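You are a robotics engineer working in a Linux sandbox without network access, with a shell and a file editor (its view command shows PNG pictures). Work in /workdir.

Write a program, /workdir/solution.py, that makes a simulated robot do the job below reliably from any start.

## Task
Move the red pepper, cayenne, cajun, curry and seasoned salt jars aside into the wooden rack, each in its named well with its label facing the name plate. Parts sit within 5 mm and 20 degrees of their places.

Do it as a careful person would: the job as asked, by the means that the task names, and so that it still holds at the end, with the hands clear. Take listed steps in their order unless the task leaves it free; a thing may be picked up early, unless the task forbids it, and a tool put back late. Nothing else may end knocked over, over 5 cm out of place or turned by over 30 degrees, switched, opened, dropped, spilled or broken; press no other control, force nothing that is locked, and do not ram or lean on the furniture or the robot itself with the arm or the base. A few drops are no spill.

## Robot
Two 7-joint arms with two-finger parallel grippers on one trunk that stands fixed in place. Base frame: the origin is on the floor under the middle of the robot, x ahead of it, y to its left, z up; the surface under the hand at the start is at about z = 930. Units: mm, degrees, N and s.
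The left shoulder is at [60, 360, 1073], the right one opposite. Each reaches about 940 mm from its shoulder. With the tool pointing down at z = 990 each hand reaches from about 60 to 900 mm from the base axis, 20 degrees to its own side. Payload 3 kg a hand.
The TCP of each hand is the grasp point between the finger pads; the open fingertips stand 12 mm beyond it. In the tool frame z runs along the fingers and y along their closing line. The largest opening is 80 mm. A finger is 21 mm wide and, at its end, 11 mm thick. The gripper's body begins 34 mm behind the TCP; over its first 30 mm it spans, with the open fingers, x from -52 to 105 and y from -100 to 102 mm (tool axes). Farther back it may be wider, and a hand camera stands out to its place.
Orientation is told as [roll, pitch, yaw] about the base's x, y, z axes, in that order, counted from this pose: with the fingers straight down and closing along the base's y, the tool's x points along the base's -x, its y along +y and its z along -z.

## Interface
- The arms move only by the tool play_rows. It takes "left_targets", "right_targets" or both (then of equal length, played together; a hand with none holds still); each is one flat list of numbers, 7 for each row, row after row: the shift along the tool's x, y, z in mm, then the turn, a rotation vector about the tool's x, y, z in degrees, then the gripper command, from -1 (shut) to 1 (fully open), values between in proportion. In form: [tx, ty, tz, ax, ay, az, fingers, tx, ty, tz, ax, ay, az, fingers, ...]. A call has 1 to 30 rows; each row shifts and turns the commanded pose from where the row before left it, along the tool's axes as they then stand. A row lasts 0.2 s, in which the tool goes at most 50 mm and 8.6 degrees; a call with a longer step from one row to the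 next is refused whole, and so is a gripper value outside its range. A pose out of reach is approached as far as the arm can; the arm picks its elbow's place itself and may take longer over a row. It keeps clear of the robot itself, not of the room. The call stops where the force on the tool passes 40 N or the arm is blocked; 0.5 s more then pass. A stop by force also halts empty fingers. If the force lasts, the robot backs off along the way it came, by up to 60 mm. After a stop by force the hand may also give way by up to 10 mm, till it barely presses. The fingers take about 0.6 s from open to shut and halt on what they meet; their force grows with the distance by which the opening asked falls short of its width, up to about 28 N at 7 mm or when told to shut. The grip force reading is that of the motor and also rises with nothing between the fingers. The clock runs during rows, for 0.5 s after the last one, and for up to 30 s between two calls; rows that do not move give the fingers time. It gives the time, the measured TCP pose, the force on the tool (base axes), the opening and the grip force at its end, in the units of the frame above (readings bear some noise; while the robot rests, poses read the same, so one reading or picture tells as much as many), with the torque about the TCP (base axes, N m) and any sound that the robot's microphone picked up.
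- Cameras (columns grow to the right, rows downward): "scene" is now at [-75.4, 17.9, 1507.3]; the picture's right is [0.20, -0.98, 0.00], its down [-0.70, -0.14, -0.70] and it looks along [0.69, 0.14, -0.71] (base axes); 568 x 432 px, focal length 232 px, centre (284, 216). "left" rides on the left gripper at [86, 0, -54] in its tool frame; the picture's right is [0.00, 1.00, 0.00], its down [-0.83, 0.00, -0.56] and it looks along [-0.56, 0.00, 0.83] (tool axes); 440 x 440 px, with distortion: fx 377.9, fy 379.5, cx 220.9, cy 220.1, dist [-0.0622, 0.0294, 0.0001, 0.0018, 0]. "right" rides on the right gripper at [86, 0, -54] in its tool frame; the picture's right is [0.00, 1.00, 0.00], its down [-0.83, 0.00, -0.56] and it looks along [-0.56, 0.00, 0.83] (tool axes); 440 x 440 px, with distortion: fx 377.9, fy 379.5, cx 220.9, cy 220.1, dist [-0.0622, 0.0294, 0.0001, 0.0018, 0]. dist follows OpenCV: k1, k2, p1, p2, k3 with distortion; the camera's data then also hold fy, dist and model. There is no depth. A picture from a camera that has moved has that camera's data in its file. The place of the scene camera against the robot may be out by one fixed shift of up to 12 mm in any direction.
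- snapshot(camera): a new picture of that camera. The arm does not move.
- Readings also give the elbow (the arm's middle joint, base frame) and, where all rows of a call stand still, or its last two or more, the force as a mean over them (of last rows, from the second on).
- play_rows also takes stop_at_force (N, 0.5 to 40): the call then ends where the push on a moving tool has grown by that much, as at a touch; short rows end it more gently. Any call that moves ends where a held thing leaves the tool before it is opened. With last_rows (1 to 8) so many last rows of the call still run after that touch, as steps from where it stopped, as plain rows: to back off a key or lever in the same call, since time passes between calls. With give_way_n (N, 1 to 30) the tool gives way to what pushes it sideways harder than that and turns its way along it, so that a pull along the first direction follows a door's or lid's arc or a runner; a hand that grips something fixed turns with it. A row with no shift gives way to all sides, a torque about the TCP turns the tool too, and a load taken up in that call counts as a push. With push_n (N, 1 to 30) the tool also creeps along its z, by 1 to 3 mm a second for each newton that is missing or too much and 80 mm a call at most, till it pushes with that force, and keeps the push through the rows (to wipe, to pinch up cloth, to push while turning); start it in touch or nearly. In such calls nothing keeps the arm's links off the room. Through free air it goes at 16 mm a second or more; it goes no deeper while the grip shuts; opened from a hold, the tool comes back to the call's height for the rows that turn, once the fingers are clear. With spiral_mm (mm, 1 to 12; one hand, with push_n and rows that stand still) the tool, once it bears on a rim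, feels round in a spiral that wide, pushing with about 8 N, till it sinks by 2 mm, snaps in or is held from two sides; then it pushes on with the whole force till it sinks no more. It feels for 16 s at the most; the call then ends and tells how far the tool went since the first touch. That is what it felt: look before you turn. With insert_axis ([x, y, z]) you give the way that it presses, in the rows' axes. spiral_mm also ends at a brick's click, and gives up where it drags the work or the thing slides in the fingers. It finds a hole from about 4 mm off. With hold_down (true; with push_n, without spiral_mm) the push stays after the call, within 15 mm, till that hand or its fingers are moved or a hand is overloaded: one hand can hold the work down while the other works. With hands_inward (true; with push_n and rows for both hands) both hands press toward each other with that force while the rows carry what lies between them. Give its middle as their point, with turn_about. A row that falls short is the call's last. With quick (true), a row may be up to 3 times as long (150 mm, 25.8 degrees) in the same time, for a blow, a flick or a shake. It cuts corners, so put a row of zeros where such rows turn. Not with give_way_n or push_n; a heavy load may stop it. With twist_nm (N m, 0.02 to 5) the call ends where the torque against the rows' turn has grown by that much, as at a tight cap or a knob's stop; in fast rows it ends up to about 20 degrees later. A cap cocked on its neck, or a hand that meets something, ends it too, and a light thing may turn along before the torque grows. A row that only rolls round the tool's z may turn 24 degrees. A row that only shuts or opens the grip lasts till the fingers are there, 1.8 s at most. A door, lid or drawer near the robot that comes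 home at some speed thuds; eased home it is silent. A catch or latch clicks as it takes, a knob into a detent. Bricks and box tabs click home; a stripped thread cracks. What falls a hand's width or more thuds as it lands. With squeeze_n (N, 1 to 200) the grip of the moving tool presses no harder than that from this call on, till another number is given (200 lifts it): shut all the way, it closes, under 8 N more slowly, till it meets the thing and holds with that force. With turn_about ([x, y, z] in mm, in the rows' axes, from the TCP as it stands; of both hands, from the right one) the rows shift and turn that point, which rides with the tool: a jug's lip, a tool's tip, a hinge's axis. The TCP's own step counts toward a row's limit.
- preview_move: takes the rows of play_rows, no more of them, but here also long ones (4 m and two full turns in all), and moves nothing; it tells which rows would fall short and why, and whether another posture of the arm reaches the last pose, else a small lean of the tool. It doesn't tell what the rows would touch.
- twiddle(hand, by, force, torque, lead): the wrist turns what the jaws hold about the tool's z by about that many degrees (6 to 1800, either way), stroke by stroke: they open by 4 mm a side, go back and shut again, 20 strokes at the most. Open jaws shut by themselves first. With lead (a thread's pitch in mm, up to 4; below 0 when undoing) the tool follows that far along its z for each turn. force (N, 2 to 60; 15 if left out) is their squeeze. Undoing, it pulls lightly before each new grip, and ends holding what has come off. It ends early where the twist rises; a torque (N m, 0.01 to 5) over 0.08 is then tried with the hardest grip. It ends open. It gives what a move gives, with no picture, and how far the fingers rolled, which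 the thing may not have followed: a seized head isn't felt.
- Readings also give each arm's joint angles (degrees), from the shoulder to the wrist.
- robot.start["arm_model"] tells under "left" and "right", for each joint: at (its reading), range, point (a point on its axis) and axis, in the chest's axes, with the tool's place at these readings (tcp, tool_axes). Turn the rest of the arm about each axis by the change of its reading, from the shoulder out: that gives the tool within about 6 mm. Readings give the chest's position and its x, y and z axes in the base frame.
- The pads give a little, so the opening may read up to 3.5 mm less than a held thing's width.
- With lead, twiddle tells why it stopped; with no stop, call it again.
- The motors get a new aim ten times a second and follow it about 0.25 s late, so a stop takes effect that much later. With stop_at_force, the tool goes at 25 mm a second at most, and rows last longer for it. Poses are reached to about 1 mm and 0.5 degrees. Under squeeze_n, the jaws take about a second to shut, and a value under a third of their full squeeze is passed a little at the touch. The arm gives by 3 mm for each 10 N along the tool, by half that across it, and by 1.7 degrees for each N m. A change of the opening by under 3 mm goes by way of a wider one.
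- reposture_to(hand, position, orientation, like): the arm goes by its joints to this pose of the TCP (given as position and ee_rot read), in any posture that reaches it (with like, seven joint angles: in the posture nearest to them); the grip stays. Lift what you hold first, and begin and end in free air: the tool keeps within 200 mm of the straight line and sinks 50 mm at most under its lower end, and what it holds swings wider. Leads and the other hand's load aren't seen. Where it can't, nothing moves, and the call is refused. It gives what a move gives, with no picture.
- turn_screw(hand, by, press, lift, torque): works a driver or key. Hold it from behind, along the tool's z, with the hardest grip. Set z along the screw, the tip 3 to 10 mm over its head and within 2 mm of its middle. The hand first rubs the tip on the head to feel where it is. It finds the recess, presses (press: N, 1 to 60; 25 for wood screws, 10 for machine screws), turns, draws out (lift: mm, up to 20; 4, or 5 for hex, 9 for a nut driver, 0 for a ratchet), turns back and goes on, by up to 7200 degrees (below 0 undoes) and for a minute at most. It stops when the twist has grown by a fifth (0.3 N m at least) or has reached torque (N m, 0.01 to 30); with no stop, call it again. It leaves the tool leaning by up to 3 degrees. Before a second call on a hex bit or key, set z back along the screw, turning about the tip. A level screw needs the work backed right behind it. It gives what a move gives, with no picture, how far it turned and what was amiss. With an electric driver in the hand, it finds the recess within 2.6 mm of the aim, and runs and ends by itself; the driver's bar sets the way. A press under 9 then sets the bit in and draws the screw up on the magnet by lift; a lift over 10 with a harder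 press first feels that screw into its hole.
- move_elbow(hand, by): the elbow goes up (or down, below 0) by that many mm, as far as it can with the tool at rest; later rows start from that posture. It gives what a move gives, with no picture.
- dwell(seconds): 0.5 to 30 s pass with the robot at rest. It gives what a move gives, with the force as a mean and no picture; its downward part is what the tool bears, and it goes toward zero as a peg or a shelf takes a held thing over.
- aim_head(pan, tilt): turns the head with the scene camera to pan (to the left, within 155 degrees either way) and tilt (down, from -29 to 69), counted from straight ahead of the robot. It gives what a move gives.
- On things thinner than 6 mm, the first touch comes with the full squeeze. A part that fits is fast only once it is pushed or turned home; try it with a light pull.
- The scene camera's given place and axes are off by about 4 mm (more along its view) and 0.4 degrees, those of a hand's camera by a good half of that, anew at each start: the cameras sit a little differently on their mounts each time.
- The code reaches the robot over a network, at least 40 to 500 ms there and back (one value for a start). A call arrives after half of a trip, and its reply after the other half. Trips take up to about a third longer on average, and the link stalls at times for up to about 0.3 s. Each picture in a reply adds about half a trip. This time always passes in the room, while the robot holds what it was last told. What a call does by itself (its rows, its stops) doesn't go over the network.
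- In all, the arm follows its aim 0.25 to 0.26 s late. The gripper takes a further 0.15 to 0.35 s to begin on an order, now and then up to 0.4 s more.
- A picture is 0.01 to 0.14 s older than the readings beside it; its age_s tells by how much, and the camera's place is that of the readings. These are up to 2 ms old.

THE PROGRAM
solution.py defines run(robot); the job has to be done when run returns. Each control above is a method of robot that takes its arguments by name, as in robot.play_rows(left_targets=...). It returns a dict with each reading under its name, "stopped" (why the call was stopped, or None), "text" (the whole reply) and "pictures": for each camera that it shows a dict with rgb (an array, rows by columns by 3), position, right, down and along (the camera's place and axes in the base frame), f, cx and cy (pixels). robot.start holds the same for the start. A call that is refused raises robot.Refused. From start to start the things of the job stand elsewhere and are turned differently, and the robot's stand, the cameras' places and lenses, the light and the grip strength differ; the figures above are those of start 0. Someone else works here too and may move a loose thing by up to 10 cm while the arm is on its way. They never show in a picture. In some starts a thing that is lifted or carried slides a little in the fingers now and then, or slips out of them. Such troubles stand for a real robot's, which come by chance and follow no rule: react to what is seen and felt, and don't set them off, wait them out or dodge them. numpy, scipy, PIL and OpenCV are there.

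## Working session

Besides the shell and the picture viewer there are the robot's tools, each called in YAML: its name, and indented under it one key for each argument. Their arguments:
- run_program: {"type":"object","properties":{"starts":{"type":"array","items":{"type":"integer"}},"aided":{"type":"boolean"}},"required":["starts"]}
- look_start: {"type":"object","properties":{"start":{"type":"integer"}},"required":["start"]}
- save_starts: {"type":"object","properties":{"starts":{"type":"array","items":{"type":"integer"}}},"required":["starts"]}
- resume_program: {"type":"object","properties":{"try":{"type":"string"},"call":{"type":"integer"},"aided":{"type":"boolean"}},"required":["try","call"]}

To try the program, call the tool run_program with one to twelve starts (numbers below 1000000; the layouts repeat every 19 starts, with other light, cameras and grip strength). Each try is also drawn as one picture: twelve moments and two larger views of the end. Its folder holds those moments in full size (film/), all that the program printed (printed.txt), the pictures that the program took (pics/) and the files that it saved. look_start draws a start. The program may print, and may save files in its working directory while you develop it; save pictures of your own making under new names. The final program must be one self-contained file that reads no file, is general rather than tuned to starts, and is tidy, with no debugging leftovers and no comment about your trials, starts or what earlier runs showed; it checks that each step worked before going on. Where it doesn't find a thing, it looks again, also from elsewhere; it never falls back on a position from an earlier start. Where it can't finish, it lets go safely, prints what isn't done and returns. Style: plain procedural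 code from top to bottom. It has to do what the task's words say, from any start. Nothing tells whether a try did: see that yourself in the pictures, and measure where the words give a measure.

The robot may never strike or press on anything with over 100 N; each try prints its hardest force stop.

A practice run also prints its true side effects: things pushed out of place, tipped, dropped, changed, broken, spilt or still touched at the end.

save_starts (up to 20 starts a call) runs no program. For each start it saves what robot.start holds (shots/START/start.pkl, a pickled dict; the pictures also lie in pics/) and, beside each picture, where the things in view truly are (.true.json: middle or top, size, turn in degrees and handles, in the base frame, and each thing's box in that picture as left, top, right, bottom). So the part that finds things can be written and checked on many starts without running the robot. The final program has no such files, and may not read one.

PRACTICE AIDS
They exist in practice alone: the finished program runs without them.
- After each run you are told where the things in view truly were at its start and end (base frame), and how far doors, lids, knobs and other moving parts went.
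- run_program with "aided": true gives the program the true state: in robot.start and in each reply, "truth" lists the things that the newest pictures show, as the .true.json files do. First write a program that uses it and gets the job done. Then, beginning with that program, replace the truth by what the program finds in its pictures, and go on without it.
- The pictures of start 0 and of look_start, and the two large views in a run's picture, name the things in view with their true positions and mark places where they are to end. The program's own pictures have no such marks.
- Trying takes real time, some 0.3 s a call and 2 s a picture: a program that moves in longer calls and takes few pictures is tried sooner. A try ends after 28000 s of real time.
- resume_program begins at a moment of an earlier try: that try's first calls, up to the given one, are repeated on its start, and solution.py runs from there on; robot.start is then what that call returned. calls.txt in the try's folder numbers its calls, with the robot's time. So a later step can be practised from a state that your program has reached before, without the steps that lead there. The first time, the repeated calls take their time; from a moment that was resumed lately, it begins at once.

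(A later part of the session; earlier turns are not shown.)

```bash
cd /workdir && cat src/c_plan.py src/d_robot.py
```

```text
# ---------------------------------------------------------------- tool poses, reach and clearance

def tool_axes(poses):
    """Rotation matrices of tool poses; a positive tilt leans the fingers away from the camera."""
    yaw, tilt = np.radians(np.moveaxis(np.asarray(poses, float)[..., 3:], -1, 0))
    cy, sy, ct, st = np.cos(yaw), np.sin(yaw), np.cos(tilt), np.sin(tilt)
    return np.stack([np.stack([-ct * cy, -sy, st * cy], -1),
                     np.stack([-ct * sy, cy, st * sy], -1),
                     np.stack([-st, 0 * st, -ct], -1)], -2)


def as_pose(position, axes):
    """The tool poses nearest to given positions and rotation matrices."""
    yaw = np.arctan2(-axes[..., 0, 1], axes[..., 1, 1])
    tilt = np.arctan2(-axes[..., 2, 0], -axes[..., 2, 2])
    return np.concatenate([position, np.degrees(np.stack([yaw, tilt], -1))], -1)


def raised(poses, height):
    return poses + np.array([0, 0, height, 0, 0])


def backed_off(poses, distance):
    """Poses drawn back along the fingers."""
    return np.concatenate([poses[..., :3] - distance * tool_axes(poses)[..., 2], poses[..., 3:]], -1)


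def unit(vectors):
    return vectors / (np.linalg.norm(vectors, axis=-1, keepdims=True) + 1e-9)


def dot(a, b):
    return (a * b).sum(-1)


def wrapped(angle, around=0):
    return around + (angle - around + 180) % 360 - 180


def bearing(world, hand, poses):
    """Direction from the shoulder to tool poses."""
    offset = poses[..., :2] - world["shoulder"][hand][:2]
    return np.degrees(np.arctan2(offset[..., 1], offset[..., 0]))


def wound(world, hand, poses):
    """The poses with their yaw taken into the turn that the wrist can make."""
    poses = np.array(poses, float)
    poses[..., 3] = wrapped(poses[..., 3], bearing(world, hand, poses) - 45 * SIDE[hand])
    return poses


def posture(world, hand, poses):
    """Wrist and elbow with the elbow up, and the least slack to a limit of the arm in degrees or mm."""
    upper_arm, forearm, forearm_skew, wrist_back, wrist_aside = 326.6, 392.8, np.radians(12.1), 207, 88
    shoulder, axes = world["shoulder"][hand], tool_axes(poses)
    along = axes[..., 2]
    ahead = unit((poses[..., :3] - shoulder) * [1, 1, 0])
    for _ in range(4):
        aside = unit(ahead - dot(ahead, along)[..., None] * along)
        wrist = poses[..., :3] - wrist_back * along - wrist_aside * aside
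        span = np.linalg.norm(wrist - shoulder, axis=-1)
        out = unit(wrist - shoulder)
        over = unit(UP - out[..., 2:] * out)
        bend = np.arccos(np.clip((span ** 2 + forearm ** 2 - upper_arm ** 2) / (2 * span * forearm), -1, 1))[..., None]
        elbow = wrist - forearm * (np.cos(bend) * out - np.sin(bend) * over)
        ahead = np.cos(bend + forearm_skew) * out - np.sin(bend + forearm_skew) * over
    flex = np.degrees(np.arccos(np.clip(-dot(ahead, along), -1, 1)))
    twist = np.degrees(np.arctan2(-dot(axes[..., 0], np.cross(aside, along)), -dot(axes[..., 0], aside)))
    twist = wrapped(twist, poses[..., 3] - bearing(world, hand, poses))
    slack = np.min([704 - span, np.linalg.norm((wrist - shoulder)[..., :2], axis=-1) - 170, wrist[..., 0] - 150,
                    162 - flex, flex - 10, 150 - abs(twist + 45 * SIDE[hand])], 0)
    return wrist, elbow, slack


def box_points(xs, ys, zs, step):
    """Points on the faces of a box, as rows of x, y, z and a radius of zero."""
    lines = [np.linspace(low, high, int(np.ceil((high - low) / step)) + 1) for low, high in (xs, ys, zs)]
    grid = np.array(list(itertools.product(*lines)))
    outer = ((grid == grid.min(0)) | (grid == grid.max(0))).any(1)
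    return np.pad(grid[outer], ((0, 0), (0, 1)))


HAND_BODY = np.vstack([box_points((-31, 31), (-102, 102), (-100, -34), 23),
                       box_points((-54, -30), (-18, 18), (-100, -45), 24),
                       box_points((66, 106), (-14, 14), (-100, -48), 20),
                       [(0, y, -73, 50) for y in (-55, 55)],
                       [(0, y, z, 27) for y in (-70, -35, 35, 70) for z in (-110, -140)],
                       [(0, 0, z, 47) for z in range(-140, -290, -35)], [(48, 0, -100, 15)]])


def hand_points(opening):
    """The hand with its fingers at an opening, as rows of x, y, z, radius in tool axes."""
    fingers = [(x, side * (opening / 2 + thick), z, 0) for side in (-1, 1) for x in (-11, 0, 11)
               for z, thick in ((12, 0), (12, 12), (0, 13), (-10, 14), (-20, 20), (-30, 26))]
    return np.vstack([HAND_BODY, fingers])


def jar_points(name, place):
    """Points round a jar, as rows of x, y, z, radius."""
    angle = np.arange(0, 2 * np.pi, np.pi / 6)
    rings = [np.column_stack([r * np.cos(angle), r * np.sin(angle), 0 * angle + z])
             for r, low, high in JARS[name]["bulk"] for z in np.linspace(low, high, 4)]
    return np.pad(np.vstack(rings + [np.zeros(3)]) @ place[0].T + place[1], ((0, 0), (0, 1)))


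def jar_distance(name, place, points):
    offset = points - place[1]
    along = offset @ place[0][:, 2]
    across = np.sqrt(np.maximum(dot(offset, offset) - along ** 2, 0))
    gaps = [(across - r, abs(along - (low + high) / 2) - (high - low) / 2) for r, low, high in JARS[name]["bulk"]]
    return np.min([np.hypot(np.maximum(a, 0), np.maximum(b, 0)) + np.minimum(np.maximum(a, b), 0) for a, b in gaps], 0)


def rack_distance(place, points):
    beyond = abs((points - place[1]) @ place[0] - RACK_SIZE * UP / 2) - RACK_SIZE / 2
    return np.linalg.norm(np.maximum(beyond, 0), axis=-1) + np.minimum(beyond.max(-1), 0)


def map_clutter(world):
    """Keep the distance to all that the height map shows besides the known jars and the rack.

    Space that no view saw counts as filled up to the height of the solid things near it.
    """
    top, under_free = world["map"]["top"], world["map"]["under_free"]
    for name, place in world["places"].items():
        cells = level_grid(place[1][2] + 20)
        gap = jar_distance(name, place, cells) if name in JARS else rack_distance(place, cells)
        own_top = place[1][2] + (JARS[name]["height"] if name in JARS else RACK_SIZE[2])
        for heights in (top, under_free):
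            heights[(gap < 4) | ((gap < 20) & (heights < own_top + 25))] = COUNTER
    solid = ndimage.grey_opening(top, 2)
    heights = np.maximum(solid, np.minimum(under_free, ndimage.maximum_filter(solid, 25) + 15))
    heights = ndimage.grey_opening(np.where(heights > COUNTER + 30, heights, COUNTER), 2)
    world["clutter"] = ndimage.distance_transform_edt(GRID_Z[:, None, None] > heights, CELL).astype(np.float32)


def distance(world, points, but=()):
    """Distance of points from the clutter and from the known things, except those named."""
    cells = (points[..., ::-1] - [GRID_Z[0], GRID_Y[0], GRID_X[0]]) / CELL
    gap = ndimage.map_coordinates(world["clutter"], np.moveaxis(cells, -1, 0), order=1, mode="nearest") - 3
    gap = gap + np.maximum(points[..., 2] - GRID_Z[-1], 0)
    for name, place in world["places"].items():
        if name not in but:
            gap = np.minimum(gap, jar_distance(name, place, points) if name in JARS else rack_distance(place, points))
    return gap


def clearance(world, hand, poses, parts, but=()):
    """Least gap between the arm with the given tool parts and the room, for each pose."""
    points = poses[:, None, :3] + np.einsum("nij,pj->npi", tool_axes(poses), parts[:, :3])
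    gaps = np.minimum(distance(world, points, but), points[..., 2] - COUNTER) - parts[:, 3]
    wrist, elbow, _ = posture(world, hand, poses)
    links = wrist[:, None] + np.linspace(0, 0.6, 5)[:, None] * (elbow - wrist)[:, None]
    return np.minimum(gaps.min(1), distance(world, links, but).min(1) - 75)


# ---------------------------------------------------------------- planning

def travel(start, goal):
    """Length of a move in mm, counting a degree as 3 mm."""
    step = goal - start
    return max(np.linalg.norm(step[:3]), 3 * np.linalg.norm(step[3:]))


def passable(world, hand, path, parts, margin, but):
    """Whether the arm can follow straight moves through the poses with a margin all round."""
    poses = np.vstack([np.linspace(a, b, int(travel(a, b) / 14) + 2) for a, b in zip(path, path[1:])])
    slack = posture(world, hand, poses)[2]
    if slack.min() < min(0, slack[0] - 1, slack[-1] - 1):
        return False
    return all(clearance(world, hand, part, parts, but).min() >= margin for part in (poses[::4], poses))


def route(world, hand, start, goal, parts, but=(), climb=1.0):
    """Poses from start to goal that keep clear, short and low ones first; None if there is no way."""
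    ends = clearance(world, hand, np.array([start, goal]), parts, but).min()
    level = max(start[2], goal[2])
    paths = [[start, goal]]
    for height in level + np.array([0, 40, 90, 150, 220, 300]):
        first, last = raised(start, height - start[2]), raised(goal, height - goal[2])
        paths.append([start, first, last, goal])
        for x, y, part in itertools.product(range(350, 700, 75), range(-450, 560, 100), (0, 0.5, 1)):
            via = np.array([x, y, height, *(first + part * (last - first))[3:]])
            paths += [[start, first, via, last, goal], [start, via, goal]]
            if part != 0.5:
                paths.append([start, first, via, np.array([x, y, height, *(last + first - via)[3:]]), last, goal])
    paths.sort(key=lambda path: sum(map(travel, path, path[1:])) + 10 * len(path)
               + climb * (max(pose[2] for pose in path) - level))
    for margin in (min(18, ends - 1), min(8, ends - 2)):
        for path in paths[:1500]:
            if passable(world, hand, path, parts, margin, but):
                return [b for a, b in zip(path, path[1:]) if travel(a, b) > 0.01]
    return None


def well_place(world, name):
    """Where a jar is to end."""
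    rotation, foot = world["places"]["rack"]
    return rotation, foot + rotation @ [WELL_ROW, JARS[name]["well"], WELL_FLOOR]


def grips(name, place):
    """Tool poses that take a jar by its lid, the closing line level and across the jar."""
    axis = place[0][:, 2]
    heading = np.degrees(np.arctan2(axis[1], axis[0]))
    yaws = np.arange(0, 360, 7.5) if axis[2] > 0.99 else heading + np.array([0, 180])
    tilts = (-45, -30, -15, 0, 12, 24, 36, 48, 60) if axis[2] > 0.99 else np.arange(-60, 61, 7.5)
    poses = np.array([(0, 0, 0, yaw, tilt) for yaw in yaws for tilt in tilts], float)
    axes = tool_axes(poses)
    depth = JARS[name]["tips"] + 12 * abs(axes[..., 2] @ axis) + 10.5 * abs(axes[..., 0] @ axis)
    poses[:, :3] = place[1] + depth[:, None] * axis
    return poses


def in_hand(arm, place):
    """A place as seen in an arm's tool axes."""
    return arm["axes"].T @ place[0], (place[1] - arm["pose"][:3]) @ arm["axes"]


def carried(arm, hold):
    """Where a jar is that an arm holds in a given way."""
    return arm["axes"] @ hold[0], arm["pose"][:3] + arm["axes"] @ hold[1]


def delivered(poses, place, goal):
    """The tool poses that take a jar, held at `poses` in its place, to a goal."""
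    rotation = goal[0] @ place[0].T
    return as_pose((poses[..., :3] - place[1]) @ rotation.T + goal[1], rotation @ tool_axes(poses))


def ill_repute(world, poses):
    """An extra cost for poses like those at which a hand has met something."""
    return sum(4 * np.exp(-np.square((poses - pose) / [50, 50, 80, 40, 30]).sum(1)) for pose in world["shunned"])


def station_cost(world, hand, name, poses, opening):
    """How awkward it is to take or leave a jar with the hand at each of the poses."""
    stages = [poses, raised(poses, 20), raised(poses, LIFT), backed_off(poses, 30), backed_off(poses, STAND_OFF)]
    slack = np.min([posture(world, hand, stage)[2] for stage in stages], 0)
    cost = np.full(len(poses), np.inf)
    able = (slack > 0) & (abs(poses[:, 4]) < 62)
    if able.any():
        gap = np.min([clearance(world, hand, stage[able], hand_points(opening), [name]) for stage in stages], 0)
        tilt = poses[able, 4]
        cost[able] = (np.where(gap > -2, 3 * np.exp((2.5 - np.minimum(gap, 40)) / 8) + np.maximum(3 - gap, 0), np.inf)
                      + 1.5 * np.exp(-slack[able] / 12) + np.square((tilt - 4) / np.where(tilt < 4, 30, 42)))
    return cost + ill_repute(world, poses)


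def best_leg(world, name, goals):
    """The least awkward way for one hand to take a jar to one of the goals: cost, hand, grip, goal."""
    place, best = world["places"][name], (np.inf, None, None, None)
    for hand in SIDE:
        picks = wound(world, hand, grips(name, place))
        costs = station_cost(world, hand, name, picks, JARS[name]["lid"] + GRIP_PLAY)
        picks, costs = picks[costs < np.inf], costs[costs < np.inf]
        for goal in goals if len(picks) else ():
            drops = wound(world, hand, delivered(picks, place, goal))
            total = costs + station_cost(world, hand, name, drops, JARS[name]["lid"] + RELEASE_PLAY)
            total += abs(drops[:, 3] - picks[:, 3]) / 600 + np.linalg.norm(goal[1] - place[1]) / 1000
            if total.min() < best[0]:
                best = total.min(), hand, picks[total.argmin()], goal
    return best


def resting_places(world, name):
    """Places for a jar on roomy spots of bare counter where both hands can work."""
    cells = level_grid(COUNTER)
    x, y = cells[..., 0], cells[..., 1]
    room = distance(world, cells + 20 * UP, [name])
    room = np.minimum(room, ndimage.distance_transform_edt(world["map"]["bare"] | (room < 30), CELL))
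    reach = np.maximum(*[np.hypot(x - shoulder[0], y - shoulder[1]) for shoulder in world["shoulder"].values()])
    score = np.minimum(room, 110) - 0.6 * np.maximum(reach - 620, 0) - np.maximum(400 - x, 0) - abs(y) / 20
    return [place for cell in peaks(score, 3, 50) if room[cell] > JARS[name]["bulk"][0][0] + 15
            for place in spun((np.eye(3), cells[cell]), 90)]


def plan_leg(world, name, rested):
    """The cost, hand, grip and goal of a jar's next leg: to its well, or first to a spot on the counter."""
    direct = best_leg(world, name, [well_place(world, name)])
    if direct[0] < (EASY_LEG if not rested else np.inf):
        return direct
    detour = best_leg(world, name, resting_places(world, name))
    return direct if direct[0] < detour[0] + 1.5 else detour


def viewpoint(world, target, hands, span, headings, but):
    """A hand and tool pose whose camera has a clear, slanting view of a point, across earlier headings."""
    best = (np.inf, None, None)
    for hand in hands:
        poses = np.array([(0, 0, 0, yaw, tilt) for yaw in range(0, 360, 15) for tilt in (-10, 5, 20)] * 2, float)
        spans = np.repeat([span, 1.35 * span], len(poses) // 2)
        axes = tool_axes(poses)
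        eyes = target - spans[:, None] * (axes @ CAMERA_ALONG)
        poses[:, :3] = eyes - axes @ CAMERA_PLACE
        poses = wound(world, hand, poses)
        sight = target + np.linspace(0.1, 0.7, 10)[:, None] * (eyes - target)[:, None]
        cost = (np.exp(-np.minimum(distance(world, sight, but).min(1), 60) / 20) * 3
                + np.square((poses[:, 4] - 8) / 25) + spans / span + 0.3 * hands.index(hand)
                + np.linalg.norm((poses - world["arms"][hand]["pose"])[:, 3:], axis=1) / 200
                + ill_repute(world, poses))
        for heading in headings:
            apart = wrapped(poses[:, 3] - heading)
            cost += np.square(np.cos(np.radians(apart))) + 2 * np.exp(-np.square(apart / 40))
        cost[(posture(world, hand, poses)[2] < 10) | (clearance(world, hand, poses, hand_points(80)) < 30)] = np.inf
        if cost.min() < best[0]:
            best = cost.min(), hand, poses[cost.argmin()]
    return best[1:]


# ---------------------------------------------------------------- moving the arms

class Setback(Exception):
    """A step did not work out; the job goes on from what is seen next."""


def note(world, reply):
    """Take over the readings of a reply."""
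    for hand, arm in world["arms"].items():
        if f"{hand}_position" in reply:
            axes = Rotation.from_euler("xyz", reply[f"{hand}_ee_rot"], degrees=True).as_matrix() * [-1, 1, -1]
            pose = as_pose(np.array(reply[f"{hand}_position"], float), axes)
            twist = SIDE[hand] * reply[f"{hand}_joint angles"][6]
            pose[3] = wrapped(pose[3], bearing(world, hand, pose) + twist)
            arm.update(pose=pose, axes=axes, opening=reply[f"{hand}_opening"], elbow=np.array(reply[f"{hand}_elbow"]))
            if arm["jar"]:
                world["places"][arm["jar"]] = carried(arm, arm["hold"])
    return reply


def play(world, hand, rows, **options):
    """Play rows of shift and turn with the fingers as last told; true if nothing stopped them."""
    arm = world["arms"][hand]
    targets = [float(value) for row in rows for value in (*row, arm["grip"])]
    reply = note(world, world["robot"].play_rows(**{f"{hand}_targets": targets}, **options))
    if arm["jar"] and arm["opening"] < JARS[arm["jar"]]["lid"] - 12:
        name, arm["jar"] = arm["jar"], None
        rotation, foot = world["places"][name]
        world["places"][name] = upright((rotation, np.array([*foot[:2], COUNTER])))
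        raise Setback(f"the {name} jar is no longer in the fingers")
    return not reply["stopped"] and "stopped in row" not in reply["text"]


def slide(world, hand, goal, pace=30, **options):
    """One straight, eased move from the measured pose; true if nothing stopped it.

    A turn of under a degree is left out, as plain shifts are the more exact.
    """
    arm = world["arms"][hand]
    step = goal - arm["pose"]
    length = max(np.linalg.norm(step[:3]) / pace, np.linalg.norm(step[3:]) / 7.5)
    if length > 25:
        return slide(world, hand, goal - step / 2, pace, **options) and slide(world, hand, goal, pace, **options)
    count = int(np.ceil(length)) + 2
    shares = np.minimum(np.minimum(np.arange(count), np.arange(count)[::-1]) + 1, 3)
    poses = arm["pose"] + np.cumsum([0, *shares])[:, None] / shares.sum() * step
    axes = tool_axes(poses)
    axes[:1 if np.linalg.norm(step[3:]) > 1 else None] = arm["axes"]
    rows = [(*(poses[i + 1, :3] - poses[i, :3]) @ axes[i],
             *Rotation.from_matrix(axes[i].T @ axes[i + 1]).as_rotvec(degrees=True)) for i in range(count)]
    return play(world, hand, rows + [np.zeros(6)] * 3, **options)


def reach(world, hand, goal, pace=30, within=4.0, **options):
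    """Move straight to a pose and make sure that the hand got there."""
    for _ in range(4):
        if not slide(world, hand, goal, pace, **options):
            world["shunned"].append(goal)
            world["mapped"] = False
            raise Setback(f"the {hand} hand met something on its way")
        miss = goal - world["arms"][hand]["pose"]
        if np.linalg.norm(miss[:3]) < within and np.linalg.norm(miss[3:]) < 2:
            return
    if travel(0, miss) > 6:
        raise Setback(f"the {hand} hand fell short")


def set_fingers(world, hand, opening):
    """Open the fingers to a width, or shut them with 0."""
    world["arms"][hand]["grip"] = opening / 40 - 1
    play(world, hand, [np.zeros(6)] * 3)


def lift_elbow(world, hand):
    """Raise an elbow that has sunk below the posture that the planning counts on."""
    arm = world["arms"][hand]
    sag = posture(world, hand, arm["pose"])[1][2] - arm["elbow"][2]
    if sag > 40:
        note(world, world["robot"].move_elbow(hand=hand, by=float(sag)))


def go(world, hand, goal):
    """Take a hand, with what it holds, to a pose by a clear way."""
    arm = world["arms"][hand]
    parts, held = hand_points(arm["opening"]), [arm["jar"]] if arm["jar"] else []
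    if held:
        parts = np.vstack([parts, jar_points(arm["jar"], arm["hold"])])
    path = route(world, hand, arm["pose"], goal, parts, held, 3 if held else 0)
    if path is None:
        raise Setback(f"the {hand} hand has no clear way")
    for pose in path:
        reach(world, hand, pose, 24 if held else 40)
    lift_elbow(world, hand)


def mirrored(pose, hand):
    """A pose of the left hand for either hand."""
    return np.array(pose, float) * [1, SIDE[hand], 1, SIDE[hand], 1]


def rest(world, hand):
    """Take a hand up and aside; straight up first as long as there is no map."""
    pose, goal = world["arms"][hand]["pose"], mirrored(REST, hand)
    if world["clutter"] is None:
        reach(world, hand, raised(pose, goal[2] - pose[2]), 40)
        reach(world, hand, goal, 40)
    elif travel(pose, goal) > 20:
        go(world, hand, goal)


def make_room(world, hand):
    """Take the other hand out of this one's way."""
    rest(world, "left" if hand == "right" else "right")


def snap(world, hand):
    """A new view from a hand's camera, calibrated once that is possible."""
    picture = note(world, world["robot"].snapshot(camera=hand))["pictures"][hand]
    view = make_view(picture, hand, world["arms"][hand])
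    return developed(view, world["cameras"][hand]) if world["cameras"] else view
```

```bash
cd /workdir && cat src/e_job.py src/z_dev.py; cat dev/build.py dev/odd.sh; ls -la src solution.py
```

```text
# ---------------------------------------------------------------- looking

def unhidden(world, name, view):
    """The view without what other jars take up in front of a thing."""
    ranges = {other: np.linalg.norm((place[1] - view["eye"])[:2]) for other, place in world["places"].items()}
    free = view["free"].copy()
    for other in JARS.keys() & ranges.keys():
        points = jar_points(other, world["places"][other])[:, :3]
        points = points[(points - view["eye"]) @ view["axes"][2] > 10]
        if len(points) and (name == "rack" or ranges[other] < ranges.get(name, 0)):
            outline = cv2.convexHull(np.rint(project(view, points)).astype(np.int32))
            cv2.polylines(cv2.fillConvexPoly(free, outline, 0), [outline], True, 0, 7)
    return dict(view, free=free)


def guesses_for(world, name, views):
    """Sets of guesses at a thing's place, the likelier kinds first."""
    model, last = world["models"][name], world["places"].get(name)
    if last:
        yield [spun(last) if name in JARS else [last]]
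    if name == "rack":
        yield [[place] for place in rack_spots(model, views)]
        return
    top, radius = COUNTER + RACK_SIZE[2], JARS[name]["bulk"][0][0]
    on_rack = rack_distance(world["places"]["rack"], level_grid(top)) < 15
    yield [spun((np.eye(3), spot)) for spot in jar_spots(model, views, COUNTER, ~on_rack)]
    yield [fallen(model, spot + radius * UP, [90]) for spot in jar_spots(model, views, COUNTER, ~on_rack, True)]
    yield ([spun(well_place(world, other)) for other in JARS]
           + [spun((np.eye(3), spot)) for spot in jar_spots(model, views, top, on_rack)])
    yield [fallen(model, spot + radius * UP, [30, 60, 90]) for spot in jar_spots(model, views, top, on_rack, True)]


def find(world, name, views):
    """Search views for a thing and take over its place; the fit, or None."""
    views = [unhidden(world, name, view) for view in views]
    for groups in guesses_for(world, name, views):
        fit = best_of(world["models"][name], views, groups)
        if fit:
            settle(world, name, fit["place"])
            return fit
    return None


def settle(world, name, place):
    """Take over a thing's place; jars that stand in the rack go with it."""
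    places = world["places"]
    if name == "rack" and name in places:
        rotation = place[0] @ places[name][0].T
        for jar in [jar for jar in JARS if seated(world, jar)]:
            places[jar] = rotation @ places[jar][0], place[1] + rotation @ (places[jar][1] - places[name][1])
    places[name] = place


def seated(world, name):
    """Whether a jar was last seen in its well with its label to the name plate."""
    return {name, "rack"} <= world["places"].keys() and alike(world["places"][name], well_place(world, name), 4, 10)


def confirm(world, name, view):
    """Whether a view shows a thing where it is thought to be; if so, take over its slight shift."""
    model, place = world["models"][name], world["places"][name]
    judge = make_judge(model, [unhidden(world, name, view)], place, 0.7)
    seen = polish(model, judge, place, freedoms(model, place)[:2], 1.5, 0.003)
    there = judge(seen) > STILL_THERE and alike(seen, place, 4, 1)
    if there:
        settle(world, name, seen)
    return there


def sweep(world, offsets):
    """Views from all survey stations of both hands, at each of some sideways offsets."""
    views = []
    for hand in SIDE:
        rest(world, hand)
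    for hand in SIDE:
        for station in STATIONS:
            pose = mirrored(station, hand)
            for offset in offsets:
                reach(world, hand, pose - [*tool_axes(pose)[:, 1] * offset * SIDE[hand], 0, 0], 40)
                views.append(snap(world, hand))
        reach(world, hand, mirrored(REST, hand), 40)
    return views


def survey(world):
    """Calibrate the cameras if that is still to do, find the rack and the jars, and map the rest."""
    views = sweep(world, (0, STEREO_BASE))
    if not world["cameras"]:
        world["cameras"] = calibrate(views[::2])
        views = [developed(view, world["cameras"][view["hand"]]) for view in views]
    world["map"] = height_map(zip(views[::2], views[1::2]))
    if not find(world, "rack", views[::2]):
        map_clutter(world)
        locate(world, "rack", list(SIDE))
    for name in JARS:
        find(world, name, views[::2])
    map_clutter(world)
    world["mapped"] = True


def look(world, name, hands, span, headings):
    """A view of where a thing is thought to be, from another side than the headings used so far."""
    target = middle_of(world["models"][name], world["places"][name])
    hand, pose = viewpoint(world, target, hands, span, headings, [name])
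    if hand is None:
        raise Setback(f"there is no clear view of the {name}")
    make_room(world, hand)
    go(world, hand, pose)
    headings.append(pose[3])
    return snap(world, hand)


def locate(world, name, hands):
    """Look at a thing, from other sides and all over the counter if need be, till a view bears out its place."""
    views, headings, fit = [], [], True
    for attempt in range(9):
        before = world["places"].get(name)
        swept = before is None or (attempt % 4 == 3 and not fit)
        if swept:
            views = sweep(world, [STEREO_BASE * (attempt % 3 - 1)])
        else:
            views = views[-1:] + [look(world, name, hands, 290 if fit and name in JARS else 400, headings)]
        fit = find(world, name, views)
        if fit and not swept and fit["lead"] > 0.1 and alike(fit["place"], before, 3, 5):
            return
        if fit:
            map_clutter(world)
        elif swept and attempt > 1:
            break
    raise Setback(f"the {name} is not to be found")


def check_hold(world, hand):
    """See whether the held jar has slid or swung since it was gripped, and take that over; gives the view."""
    arm = world["arms"][hand]
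    view = unhidden(world, arm["jar"], snap(world, hand))
    model, place = arm["looks"], carried(arm, arm["hold"])
    x, y, z = arm["axes"].T
    swing = np.cross(y, middle_of(model, place) - arm["pose"][:3]) * np.pi / 180
    ways = np.array([[*x, 0, 0, 0], [*z, 0, 0, 0], [*swing, *y], [0, 0, 0, *place[0][:, 2]]])
    rough, fine = (make_judge(model, [view], place, smear, np.inf) for smear in (2, 0.7))
    guesses = [nudged(model, place, [aside, down, degrees, 0] @ ways)
               for aside in range(-6, 7, 3) for down in range(-3, 19, 3) for degrees in range(-21, 22, 3)]
    starts = [place, polish(model, rough, max(guesses, key=rough), ways, 2, 0.001)]
    slid = max([polish(model, fine, start, ways, 0.8, 0.001) for start in starts], key=fine)
    if fine(slid) > max(CONVINCING, fine(place) + 0.15):
        arm["hold"], world["places"][arm["jar"]] = in_hand(arm, slid), slid
    return view


# ---------------------------------------------------------------- handling the jars

def follow(world, hand, name, grip):
    """Look at a jar that is about to be gripped; the grip, shifted as far as the jar is seen to be."""
    before = world["places"][name][1]
    if not confirm(world, name, snap(world, hand)):
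        raise Setback(f"the {name} jar is not where it was")
    return grip + [*(world["places"][name][1] - before), 0, 0]


def pick_up(world, hand, name, grip):
    """Grip a jar by its lid and lift it."""
    arm = world["arms"][hand]
    make_room(world, hand)
    set_fingers(world, hand, JARS[name]["lid"] + GRIP_PLAY)
    go(world, hand, backed_off(grip, STAND_OFF))
    grip = follow(world, hand, name, grip)
    arm["low"] = True
    reach(world, hand, grip, 10, 1.5, stop_at_force=5)
    follow(world, hand, name, grip)
    set_fingers(world, hand, 0)
    if abs(arm["opening"] - JARS[name]["lid"]) > 4:
        raise Setback(f"the fingers did not close on the {name} jar")
    view = snap(world, hand)
    confirm(world, name, view)
    place = world["places"][name]
    arm.update(jar=name, hold=in_hand(arm, place),
               looks=as_seen(world["models"][name], unhidden(world, name, view), place))
    reach(world, hand, raised(arm["pose"], LIFT), 15)
    check_hold(world, hand)


def over(world, hand, goal, height):
    """The pose that puts the held jar at a height over a goal."""
    arm = world["arms"][hand]
    rotation = goal[0] @ carried(arm, arm["hold"])[0].T
    pose = wound(world, hand, as_pose(goal[1], rotation @ arm["axes"]))
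    pose[:3] = goal[1] + height * UP - tool_axes(pose) @ arm["hold"][1]
    return pose


def shifted_to(arm, foot):
    """The pose that brings the held jar's foot to a point by a shift alone."""
    return arm["pose"] + [*(foot - carried(arm, arm["hold"])[1]), 0, 0]


def draw_back(world, hand):
    """Open the fingers a little, take the hand clear of what it worked on, and open them fully."""
    arm = world["arms"][hand]
    arm["jar"] = None
    if arm["grip"] == -1 and arm["opening"] > 5:
        set_fingers(world, hand, min(arm["opening"] + RELEASE_PLAY, 80))
    reach(world, hand, backed_off(arm["pose"], STAND_OFF), 15)
    arm["low"] = False
    set_fingers(world, hand, 80)


def lower(world, hand, foot):
    """Lower the held jar by touch; true if it came to stand with its foot about at a point."""
    arm = world["arms"][hand]
    for depth, force in ((6, 5), (15, 10)):
        touched = not slide(world, hand, shifted_to(arm, foot - depth * UP), 4, stop_at_force=force)
        short = (carried(arm, arm["hold"])[1] - foot)[2]
        if touched and not 3 < short < RACK_SIZE[2] - WELL_FLOOR - 3:
            break
    return touched and short < 10


def put_down(world, hand, goal):
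    """Carry the held jar to a goal, lower it until it stands, and let go.

    If it meets a well's rim, it is lifted, looked at afresh and tried a little to each side.
    """
    arm = world["arms"][hand]
    name, hover = arm["jar"], COUNTER + LIFT - goal[1][2]
    go(world, hand, over(world, hand, goal, hover))
    for aside in 2.5 * np.array([[0, 0, 0], [0, 0, 0], [1, 0, 0], [-1, 0, 0], [0, 1, 0], [0, -1, 0]]):
        view = check_hold(world, hand)
        if goal[1][2] > COUNTER:
            if not confirm(world, "rack", view):
                raise Setback("the rack is not where it was")
            goal = well_place(world, name)
        if travel(arm["pose"], over(world, hand, goal, hover)) > 5:
            go(world, hand, over(world, hand, goal, hover))
        reach(world, hand, shifted_to(arm, goal[1] + aside + (hover - 10) * UP), 10, 1.2, stop_at_force=5)
        if lower(world, hand, goal[1] + aside):
            world["places"][name] = upright(world["places"][name])
            return draw_back(world, hand)
        reach(world, hand, shifted_to(arm, goal[1] + aside + hover * UP), 10)
    world["shunned"].append(arm["pose"])
    raise Setback(f"the {name} jar does not go down")


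def recover(world):
    """Stand a jar that is still held on the counter, take the hands clear, and survey if need be."""
    for hand, arm in world["arms"].items():
        if arm["jar"]:
            goals = resting_places(world, arm["jar"])
            poses = np.reshape([over(world, hand, goal, 0) for goal in goals], (-1, 5))
            costs = station_cost(world, hand, arm["jar"], poses, arm["opening"] + RELEASE_PLAY)
            if not np.isfinite(costs).any():
                raise Setback(f"there is no room to set the {arm['jar']} jar down")
            put_down(world, hand, goals[costs.argmin()])
        if arm["low"]:
            draw_back(world, hand)
        if arm["grip"] < 1:
            set_fingers(world, hand, 80)
    if not world["mapped"]:
        survey(world)


def move_jar(world, name, limit):
    """Take a jar to its well leg by leg, afresh after each setback, unless a leg would cost over a limit."""
    rested = False
    for _ in range(6):
        try:
            recover(world)
            planned = name in world["places"] and plan_leg(world, name, rested)[1]
            hands = sorted(SIDE, key=lambda hand: hand != planned)
            locate(world, "rack", hands)
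            locate(world, name, hands)
            if seated(world, name):
                return
            cost, hand, grip, goal = plan_leg(world, name, rested)
            if not cost < limit:
                return
            pick_up(world, hand, name, grip)
            put_down(world, hand, goal)
            if confirm(world, name, snap(world, hand)) and seated(world, name):
                return
            rested = True
        except Setback as setback:
            print(f"{name}: {setback}")


def inspect(world):
    """Look at the rack and at each jar once more; the names of the jars that are not in place."""
    recover(world)
    locate(world, "rack", list(SIDE))
    undone = []
    for name in JARS:
        try:
            locate(world, name, list(SIDE))
        except Setback as setback:
            print(setback)
            world["places"].pop(name, None)
        if not seated(world, name):
            undone.append(name)
    return undone


def withdraw(world, hand):
    """Set down what a hand still holds, right where it is, and take the hand up and aside."""
    arm = world["arms"][hand]
    if arm["jar"]:
        lower(world, hand, np.array([*world["places"][arm["jar"]][1][:2], COUNTER]))
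    if arm["low"]:
        draw_back(world, hand)
    rest(world, hand)


def run(robot):
    world = dict(robot=robot, cameras=None, mapped=False, clutter=None, places={}, shunned=[],
                 models={name: make_model(name) for name in ("rack", *JARS)},
                 arms={hand: dict(grip=1.0, jar=None, low=False) for hand in SIDE},
                 shoulder={hand: np.add(robot.start["chest position"], robot.start["arm_model"][hand]["point"][0])
                           for hand in SIDE})
    note(world, robot.start)
    undone = list(JARS)
    for _ in range(4):
        try:
            recover(world)
            for limit, name in itertools.product((EASY_LEG, np.inf), undone):
                if not seated(world, name):
                    move_jar(world, name, limit)
            undone = inspect(world)
        except (Setback, robot.Refused) as trouble:
            print(trouble)
        if not undone:
            break
    for hand in SIDE:
        try:
            withdraw(world, hand)
        except (Setback, robot.Refused) as trouble:
            print(trouble)
    print("Not known to be in place: " + ", ".join(undone) if undone else "All five jars are in their wells.")


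# ================= development wrapper (not part of the final program) =================
import pickle as _pickle, sys as _sys, time as _time, traceback as _tb
np.set_printoptions(linewidth=200, suppress=True, precision=1)
_TRUE = {'red pepper': 'red pepper jar', 'cayenne': 'cayenne pepper jar', 'cajun': 'cajun seasoning jar',
         'curry': 'curry powder jar', 'seasoned salt': 'seasoned salt jar', 'rack': 'wooden spice rack'}
_OUT = []; _print = print


def print(*a):
    _OUT.append(f'[#{_W["w"]["robot"].n if _W else 0}] ' + ' '.join(map(str, a)))


_LOG = dict(views=[], calls=[]); _T = {}; _W = {}


def _true_place(name):
    t = _T.get(_TRUE[name])
    if t is None: return None
    if t['tilt'] > 3 and name in JARS:
        lid = _T.get(_TRUE[name] + (' cap' if 'salt' in name else ' lid'))
        a = unit(np.array(lid['centre']) - t['centre'])
        R = Rotation.align_vectors([a], [UP])[0].as_matrix() @ turn(UP, t['yaw'] - 90)
        return R, np.array(t['centre']) - a * (JARS[name]['height'] - 3.5) / 2
    return turn(UP, t['yaw'] - 90), np.array(t['centre'][:2] + [t['foot_top_z'][0]], float)


class _Spy:
    def __init__(self, robot): self.robot = robot; self.start = robot.start; self.Refused = robot.Refused; self.n = 0; self.t = 0
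    def __getattr__(self, key):
        def call(**kw):
            r = getattr(self.robot, key)(**kw); self.n += 1; self.t = r.get('time', self.t)
            for t in r.get('truth') or []:
                if t['name'] == 'butter block': continue
                old = _T.get(t['name']); _T[t['name']] = t
                held = [_TRUE[a['jar']] for a in _W['w']['arms'].values() if a['jar']] if _W else []
                if old and not t['name'].endswith(('lid', 'cap')) and t['name'] not in held and np.linalg.norm(np.subtract(old['centre'], t['centre'])) > 8:
                    print('TRUTH moved', t['name'], old['centre'], '->', t['centre'], 'tilt', t['tilt'])
            if key != 'snapshot':
                last = r['text'].strip().split('\n')[-1]
                _LOG['calls'].append((self.n, key, {k: v for k, v in kw.items() if 'targets' not in k}, {k: v for k, v in r.items() if k not in ('pictures', 'truth')}))
                if (r.get('stopped') or 'short' in r['text'] or 'sound' in r['text'] or 'stopped' in r['text']) and 'as was asked' not in last or key != 'play_rows':
                    print('  ', key, kw.get('by', ''), last[:160], [l for l in r['text'].split('\n') if 'sound' in l])
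            return r
        return call


def _wrap(name, after):
    inner = globals()[name]
    def outer(*a, **k):
        return after(inner, *a, **k)
    globals()[name] = outer


def _note(inner, world, reply):
    _W['w'] = world
    return inner(world, reply)


def _snap(inner, world, hand):
    _W['w'] = world
    v = inner(world, hand); arm = world['arms'][hand]
    stack = [f.name for f in _tb.extract_stack() if not f.name.startswith('_') and f.name != 'outer']
    _LOG['views'].append(dict(n=world['robot'].n, hand=hand, rgb=v['rgb'], axes=v['axes'], eye=v['eye'], raw='colour' not in v, why=stack[stack.index('run') + 1:] if 'run' in stack else stack,
                              arm={k: x for k, x in arm.items() if k != 'looks'}, truth=dict(_T), places=dict(world['places'])))
    return v


def _err(name, place):
    true = _true_place(name) if _T else None
    if true is None: return np.zeros(6)
    return np.r_[place[1] - true[1], Rotation.from_matrix(place[0] @ true[0].T).as_rotvec(degrees=True)]


def _find(inner, world, name, views):
    t = _time.process_time(); r = inner(world, name, views); t = _time.process_time() - t
    if r is None: print('find', name, len(views), 'NONE', f'{t:.0f}s')
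    else:
        e = _err(name, r['place']); odd = abs(e[:3]).max() > 2.2 or abs(e[3:]).max() > 4 or r['rating'] < 0.95 or r['lead'] < .1 or r['place'][0][2, 2] < .9999
        print('find' + ' ODD' * bool(odd), name, len(views), f"{r['rating']:.2f} lead {r['lead']:.2f}", e, f'{t:.0f}s', r['place'][1] if odd else '')
    return r


def _confirm(inner, world, name, view):
    r = inner(world, name, view); e = _err(name, world['places'][name])
    rating = make_judge(world['models'][name], [unhidden(world, name, view)], world['places'][name], .7)(world['places'][name])
    odd = not r or rating < 0.95 or abs(e[:3]).max() > 2.2 or abs(e[3:]).max() > 4
    print('confirm' + ' ODD' * bool(odd), name, r, f'{rating:.2f}', e)
    return r


def _plan(inner, world, name, rested):
    r = inner(world, name, rested)
    print('plan', name, f'{r[0]:.1f}', r[1], r[2], None if r[3] is None else r[3][1])
    return r


def _hold(inner, world, hand):
    arm = world['arms'][hand]; old = carried(arm, arm['hold'])
    r = inner(world, hand); new = carried(arm, arm['hold']); e = _err(arm['jar'], new)
    changed = np.linalg.norm(new[1] - old[1]) > 0
    print('hold' + ' ODD' * bool(changed or abs(e[:3]).max() > 2.2 or abs(e[3:]).max() > 4), arm['jar'], *(['CHANGED from', _err(arm['jar'], old), 'to'] if changed else []), e)
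    return r


def _lower(inner, world, hand, foot):
    r = inner(world, hand, foot); arm = world['arms'][hand]
    print('lowered' + ' ODD' * (not r), r, carried(arm, arm['hold'])[1] - foot)
    return r


for _n, _f in dict(check_hold=_hold, lower=_lower, note=_note, snap=_snap, find=_find, confirm=_confirm, plan_leg=_plan).items(): _wrap(_n, _f)
_run = run


def run(robot):
    _T.update({t['name']: t for t in robot.start.get('truth') or []})
    spy = _Spy(robot); t0 = _time.process_time()
    try:
        _run(spy)
    except Exception:
        print(_tb.format_exc())
    finally:
        w = _W.get('w', {})
        if _T and 'rack' in w.get('places', {}): print('END', *[_err(n, well_place(dict(places=dict(rack=_true_place('rack'))), n))[[0, 1, 2, 5]] for n in JARS])
        print('calls', spy.n, 'pictures', len(_LOG['views']), 'sim', spy.t, 'cpu', round(_time.process_time() - t0))
        _pickle.dump(dict(_LOG, cameras=w.get('cameras'), map=w.get('map'), places=w.get('places')), open('log.pkl', 'wb'))
        open('log.txt', 'w').write('\n'.join(_OUT) + '\n'); _print(_OUT[-1])
import sys,glob,pickle,base64,textwrap,numpy as np,cv2
def build(dev=False,out='/workdir/solution.py'):
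    tex=pickle.load(open('/workdir/dev/tex.pkl','rb'))
    s=''.join(open(f).read() for f in sorted(glob.glob('/workdir/src/[a-y]_*.py')))
    s+='\n\n# ---------------------------------------------------------------- surface pictures (PNG, log colours)\n\nSURFACES = {\n'
    for n,t in tex.items():
        q=np.clip(np.rint(t*np.array([70.,120,120])/2)*2+128,0,255).astype('u1')
        b=base64.b64encode(cv2.imencode('.png',q,[cv2.IMWRITE_PNG_COMPRESSION,9])[1].tobytes()).decode()
        s+=f'    "{n}": """\n'+'\n'.join(textwrap.wrap(b,116))+'""",\n'
    s+='}\n'
    if dev: s+=open('/workdir/src/z_dev.py').read()
    open(out,'w').write(s)
if __name__=='__main__':
    build(False,'/workdir/dev/sol.py')
    if 'dev' in sys.argv: build(True)
    if 'final' in sys.argv: build(False)
for d in /workdir/runs/$1*; do echo "== $(basename $d)"; grep -v -E '^\[#[0-9]+\] +(find [a-z]|confirm [a-z]|hold [a-z]|lowered True|plan |move_elbow)' $d/log.txt | cut -c1-230; done
-rw-r--r-- 1 agent agent 121548 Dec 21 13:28 solution.py

src:
total 88
drwxr-xr-x  2 agent agent  4096 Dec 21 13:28 .
drwxr-xr-x 10 agent agent  4096 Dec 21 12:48 ..
-rw-r--r--  1 agent agent  3902 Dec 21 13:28 a_head.py
-rw-r--r--  1 agent agent 25465 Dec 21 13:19 b_vision.py
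-rw-r--r--  1 agent agent 15644 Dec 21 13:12 c_plan.py
-rw-r--r--  1 agent agent  5300 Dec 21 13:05 d_robot.py
-rw-r--r--  1 agent agent 14488 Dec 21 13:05 e_job.py
-rw-r--r--  1 agent agent  6142 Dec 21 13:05 z_dev.py
```

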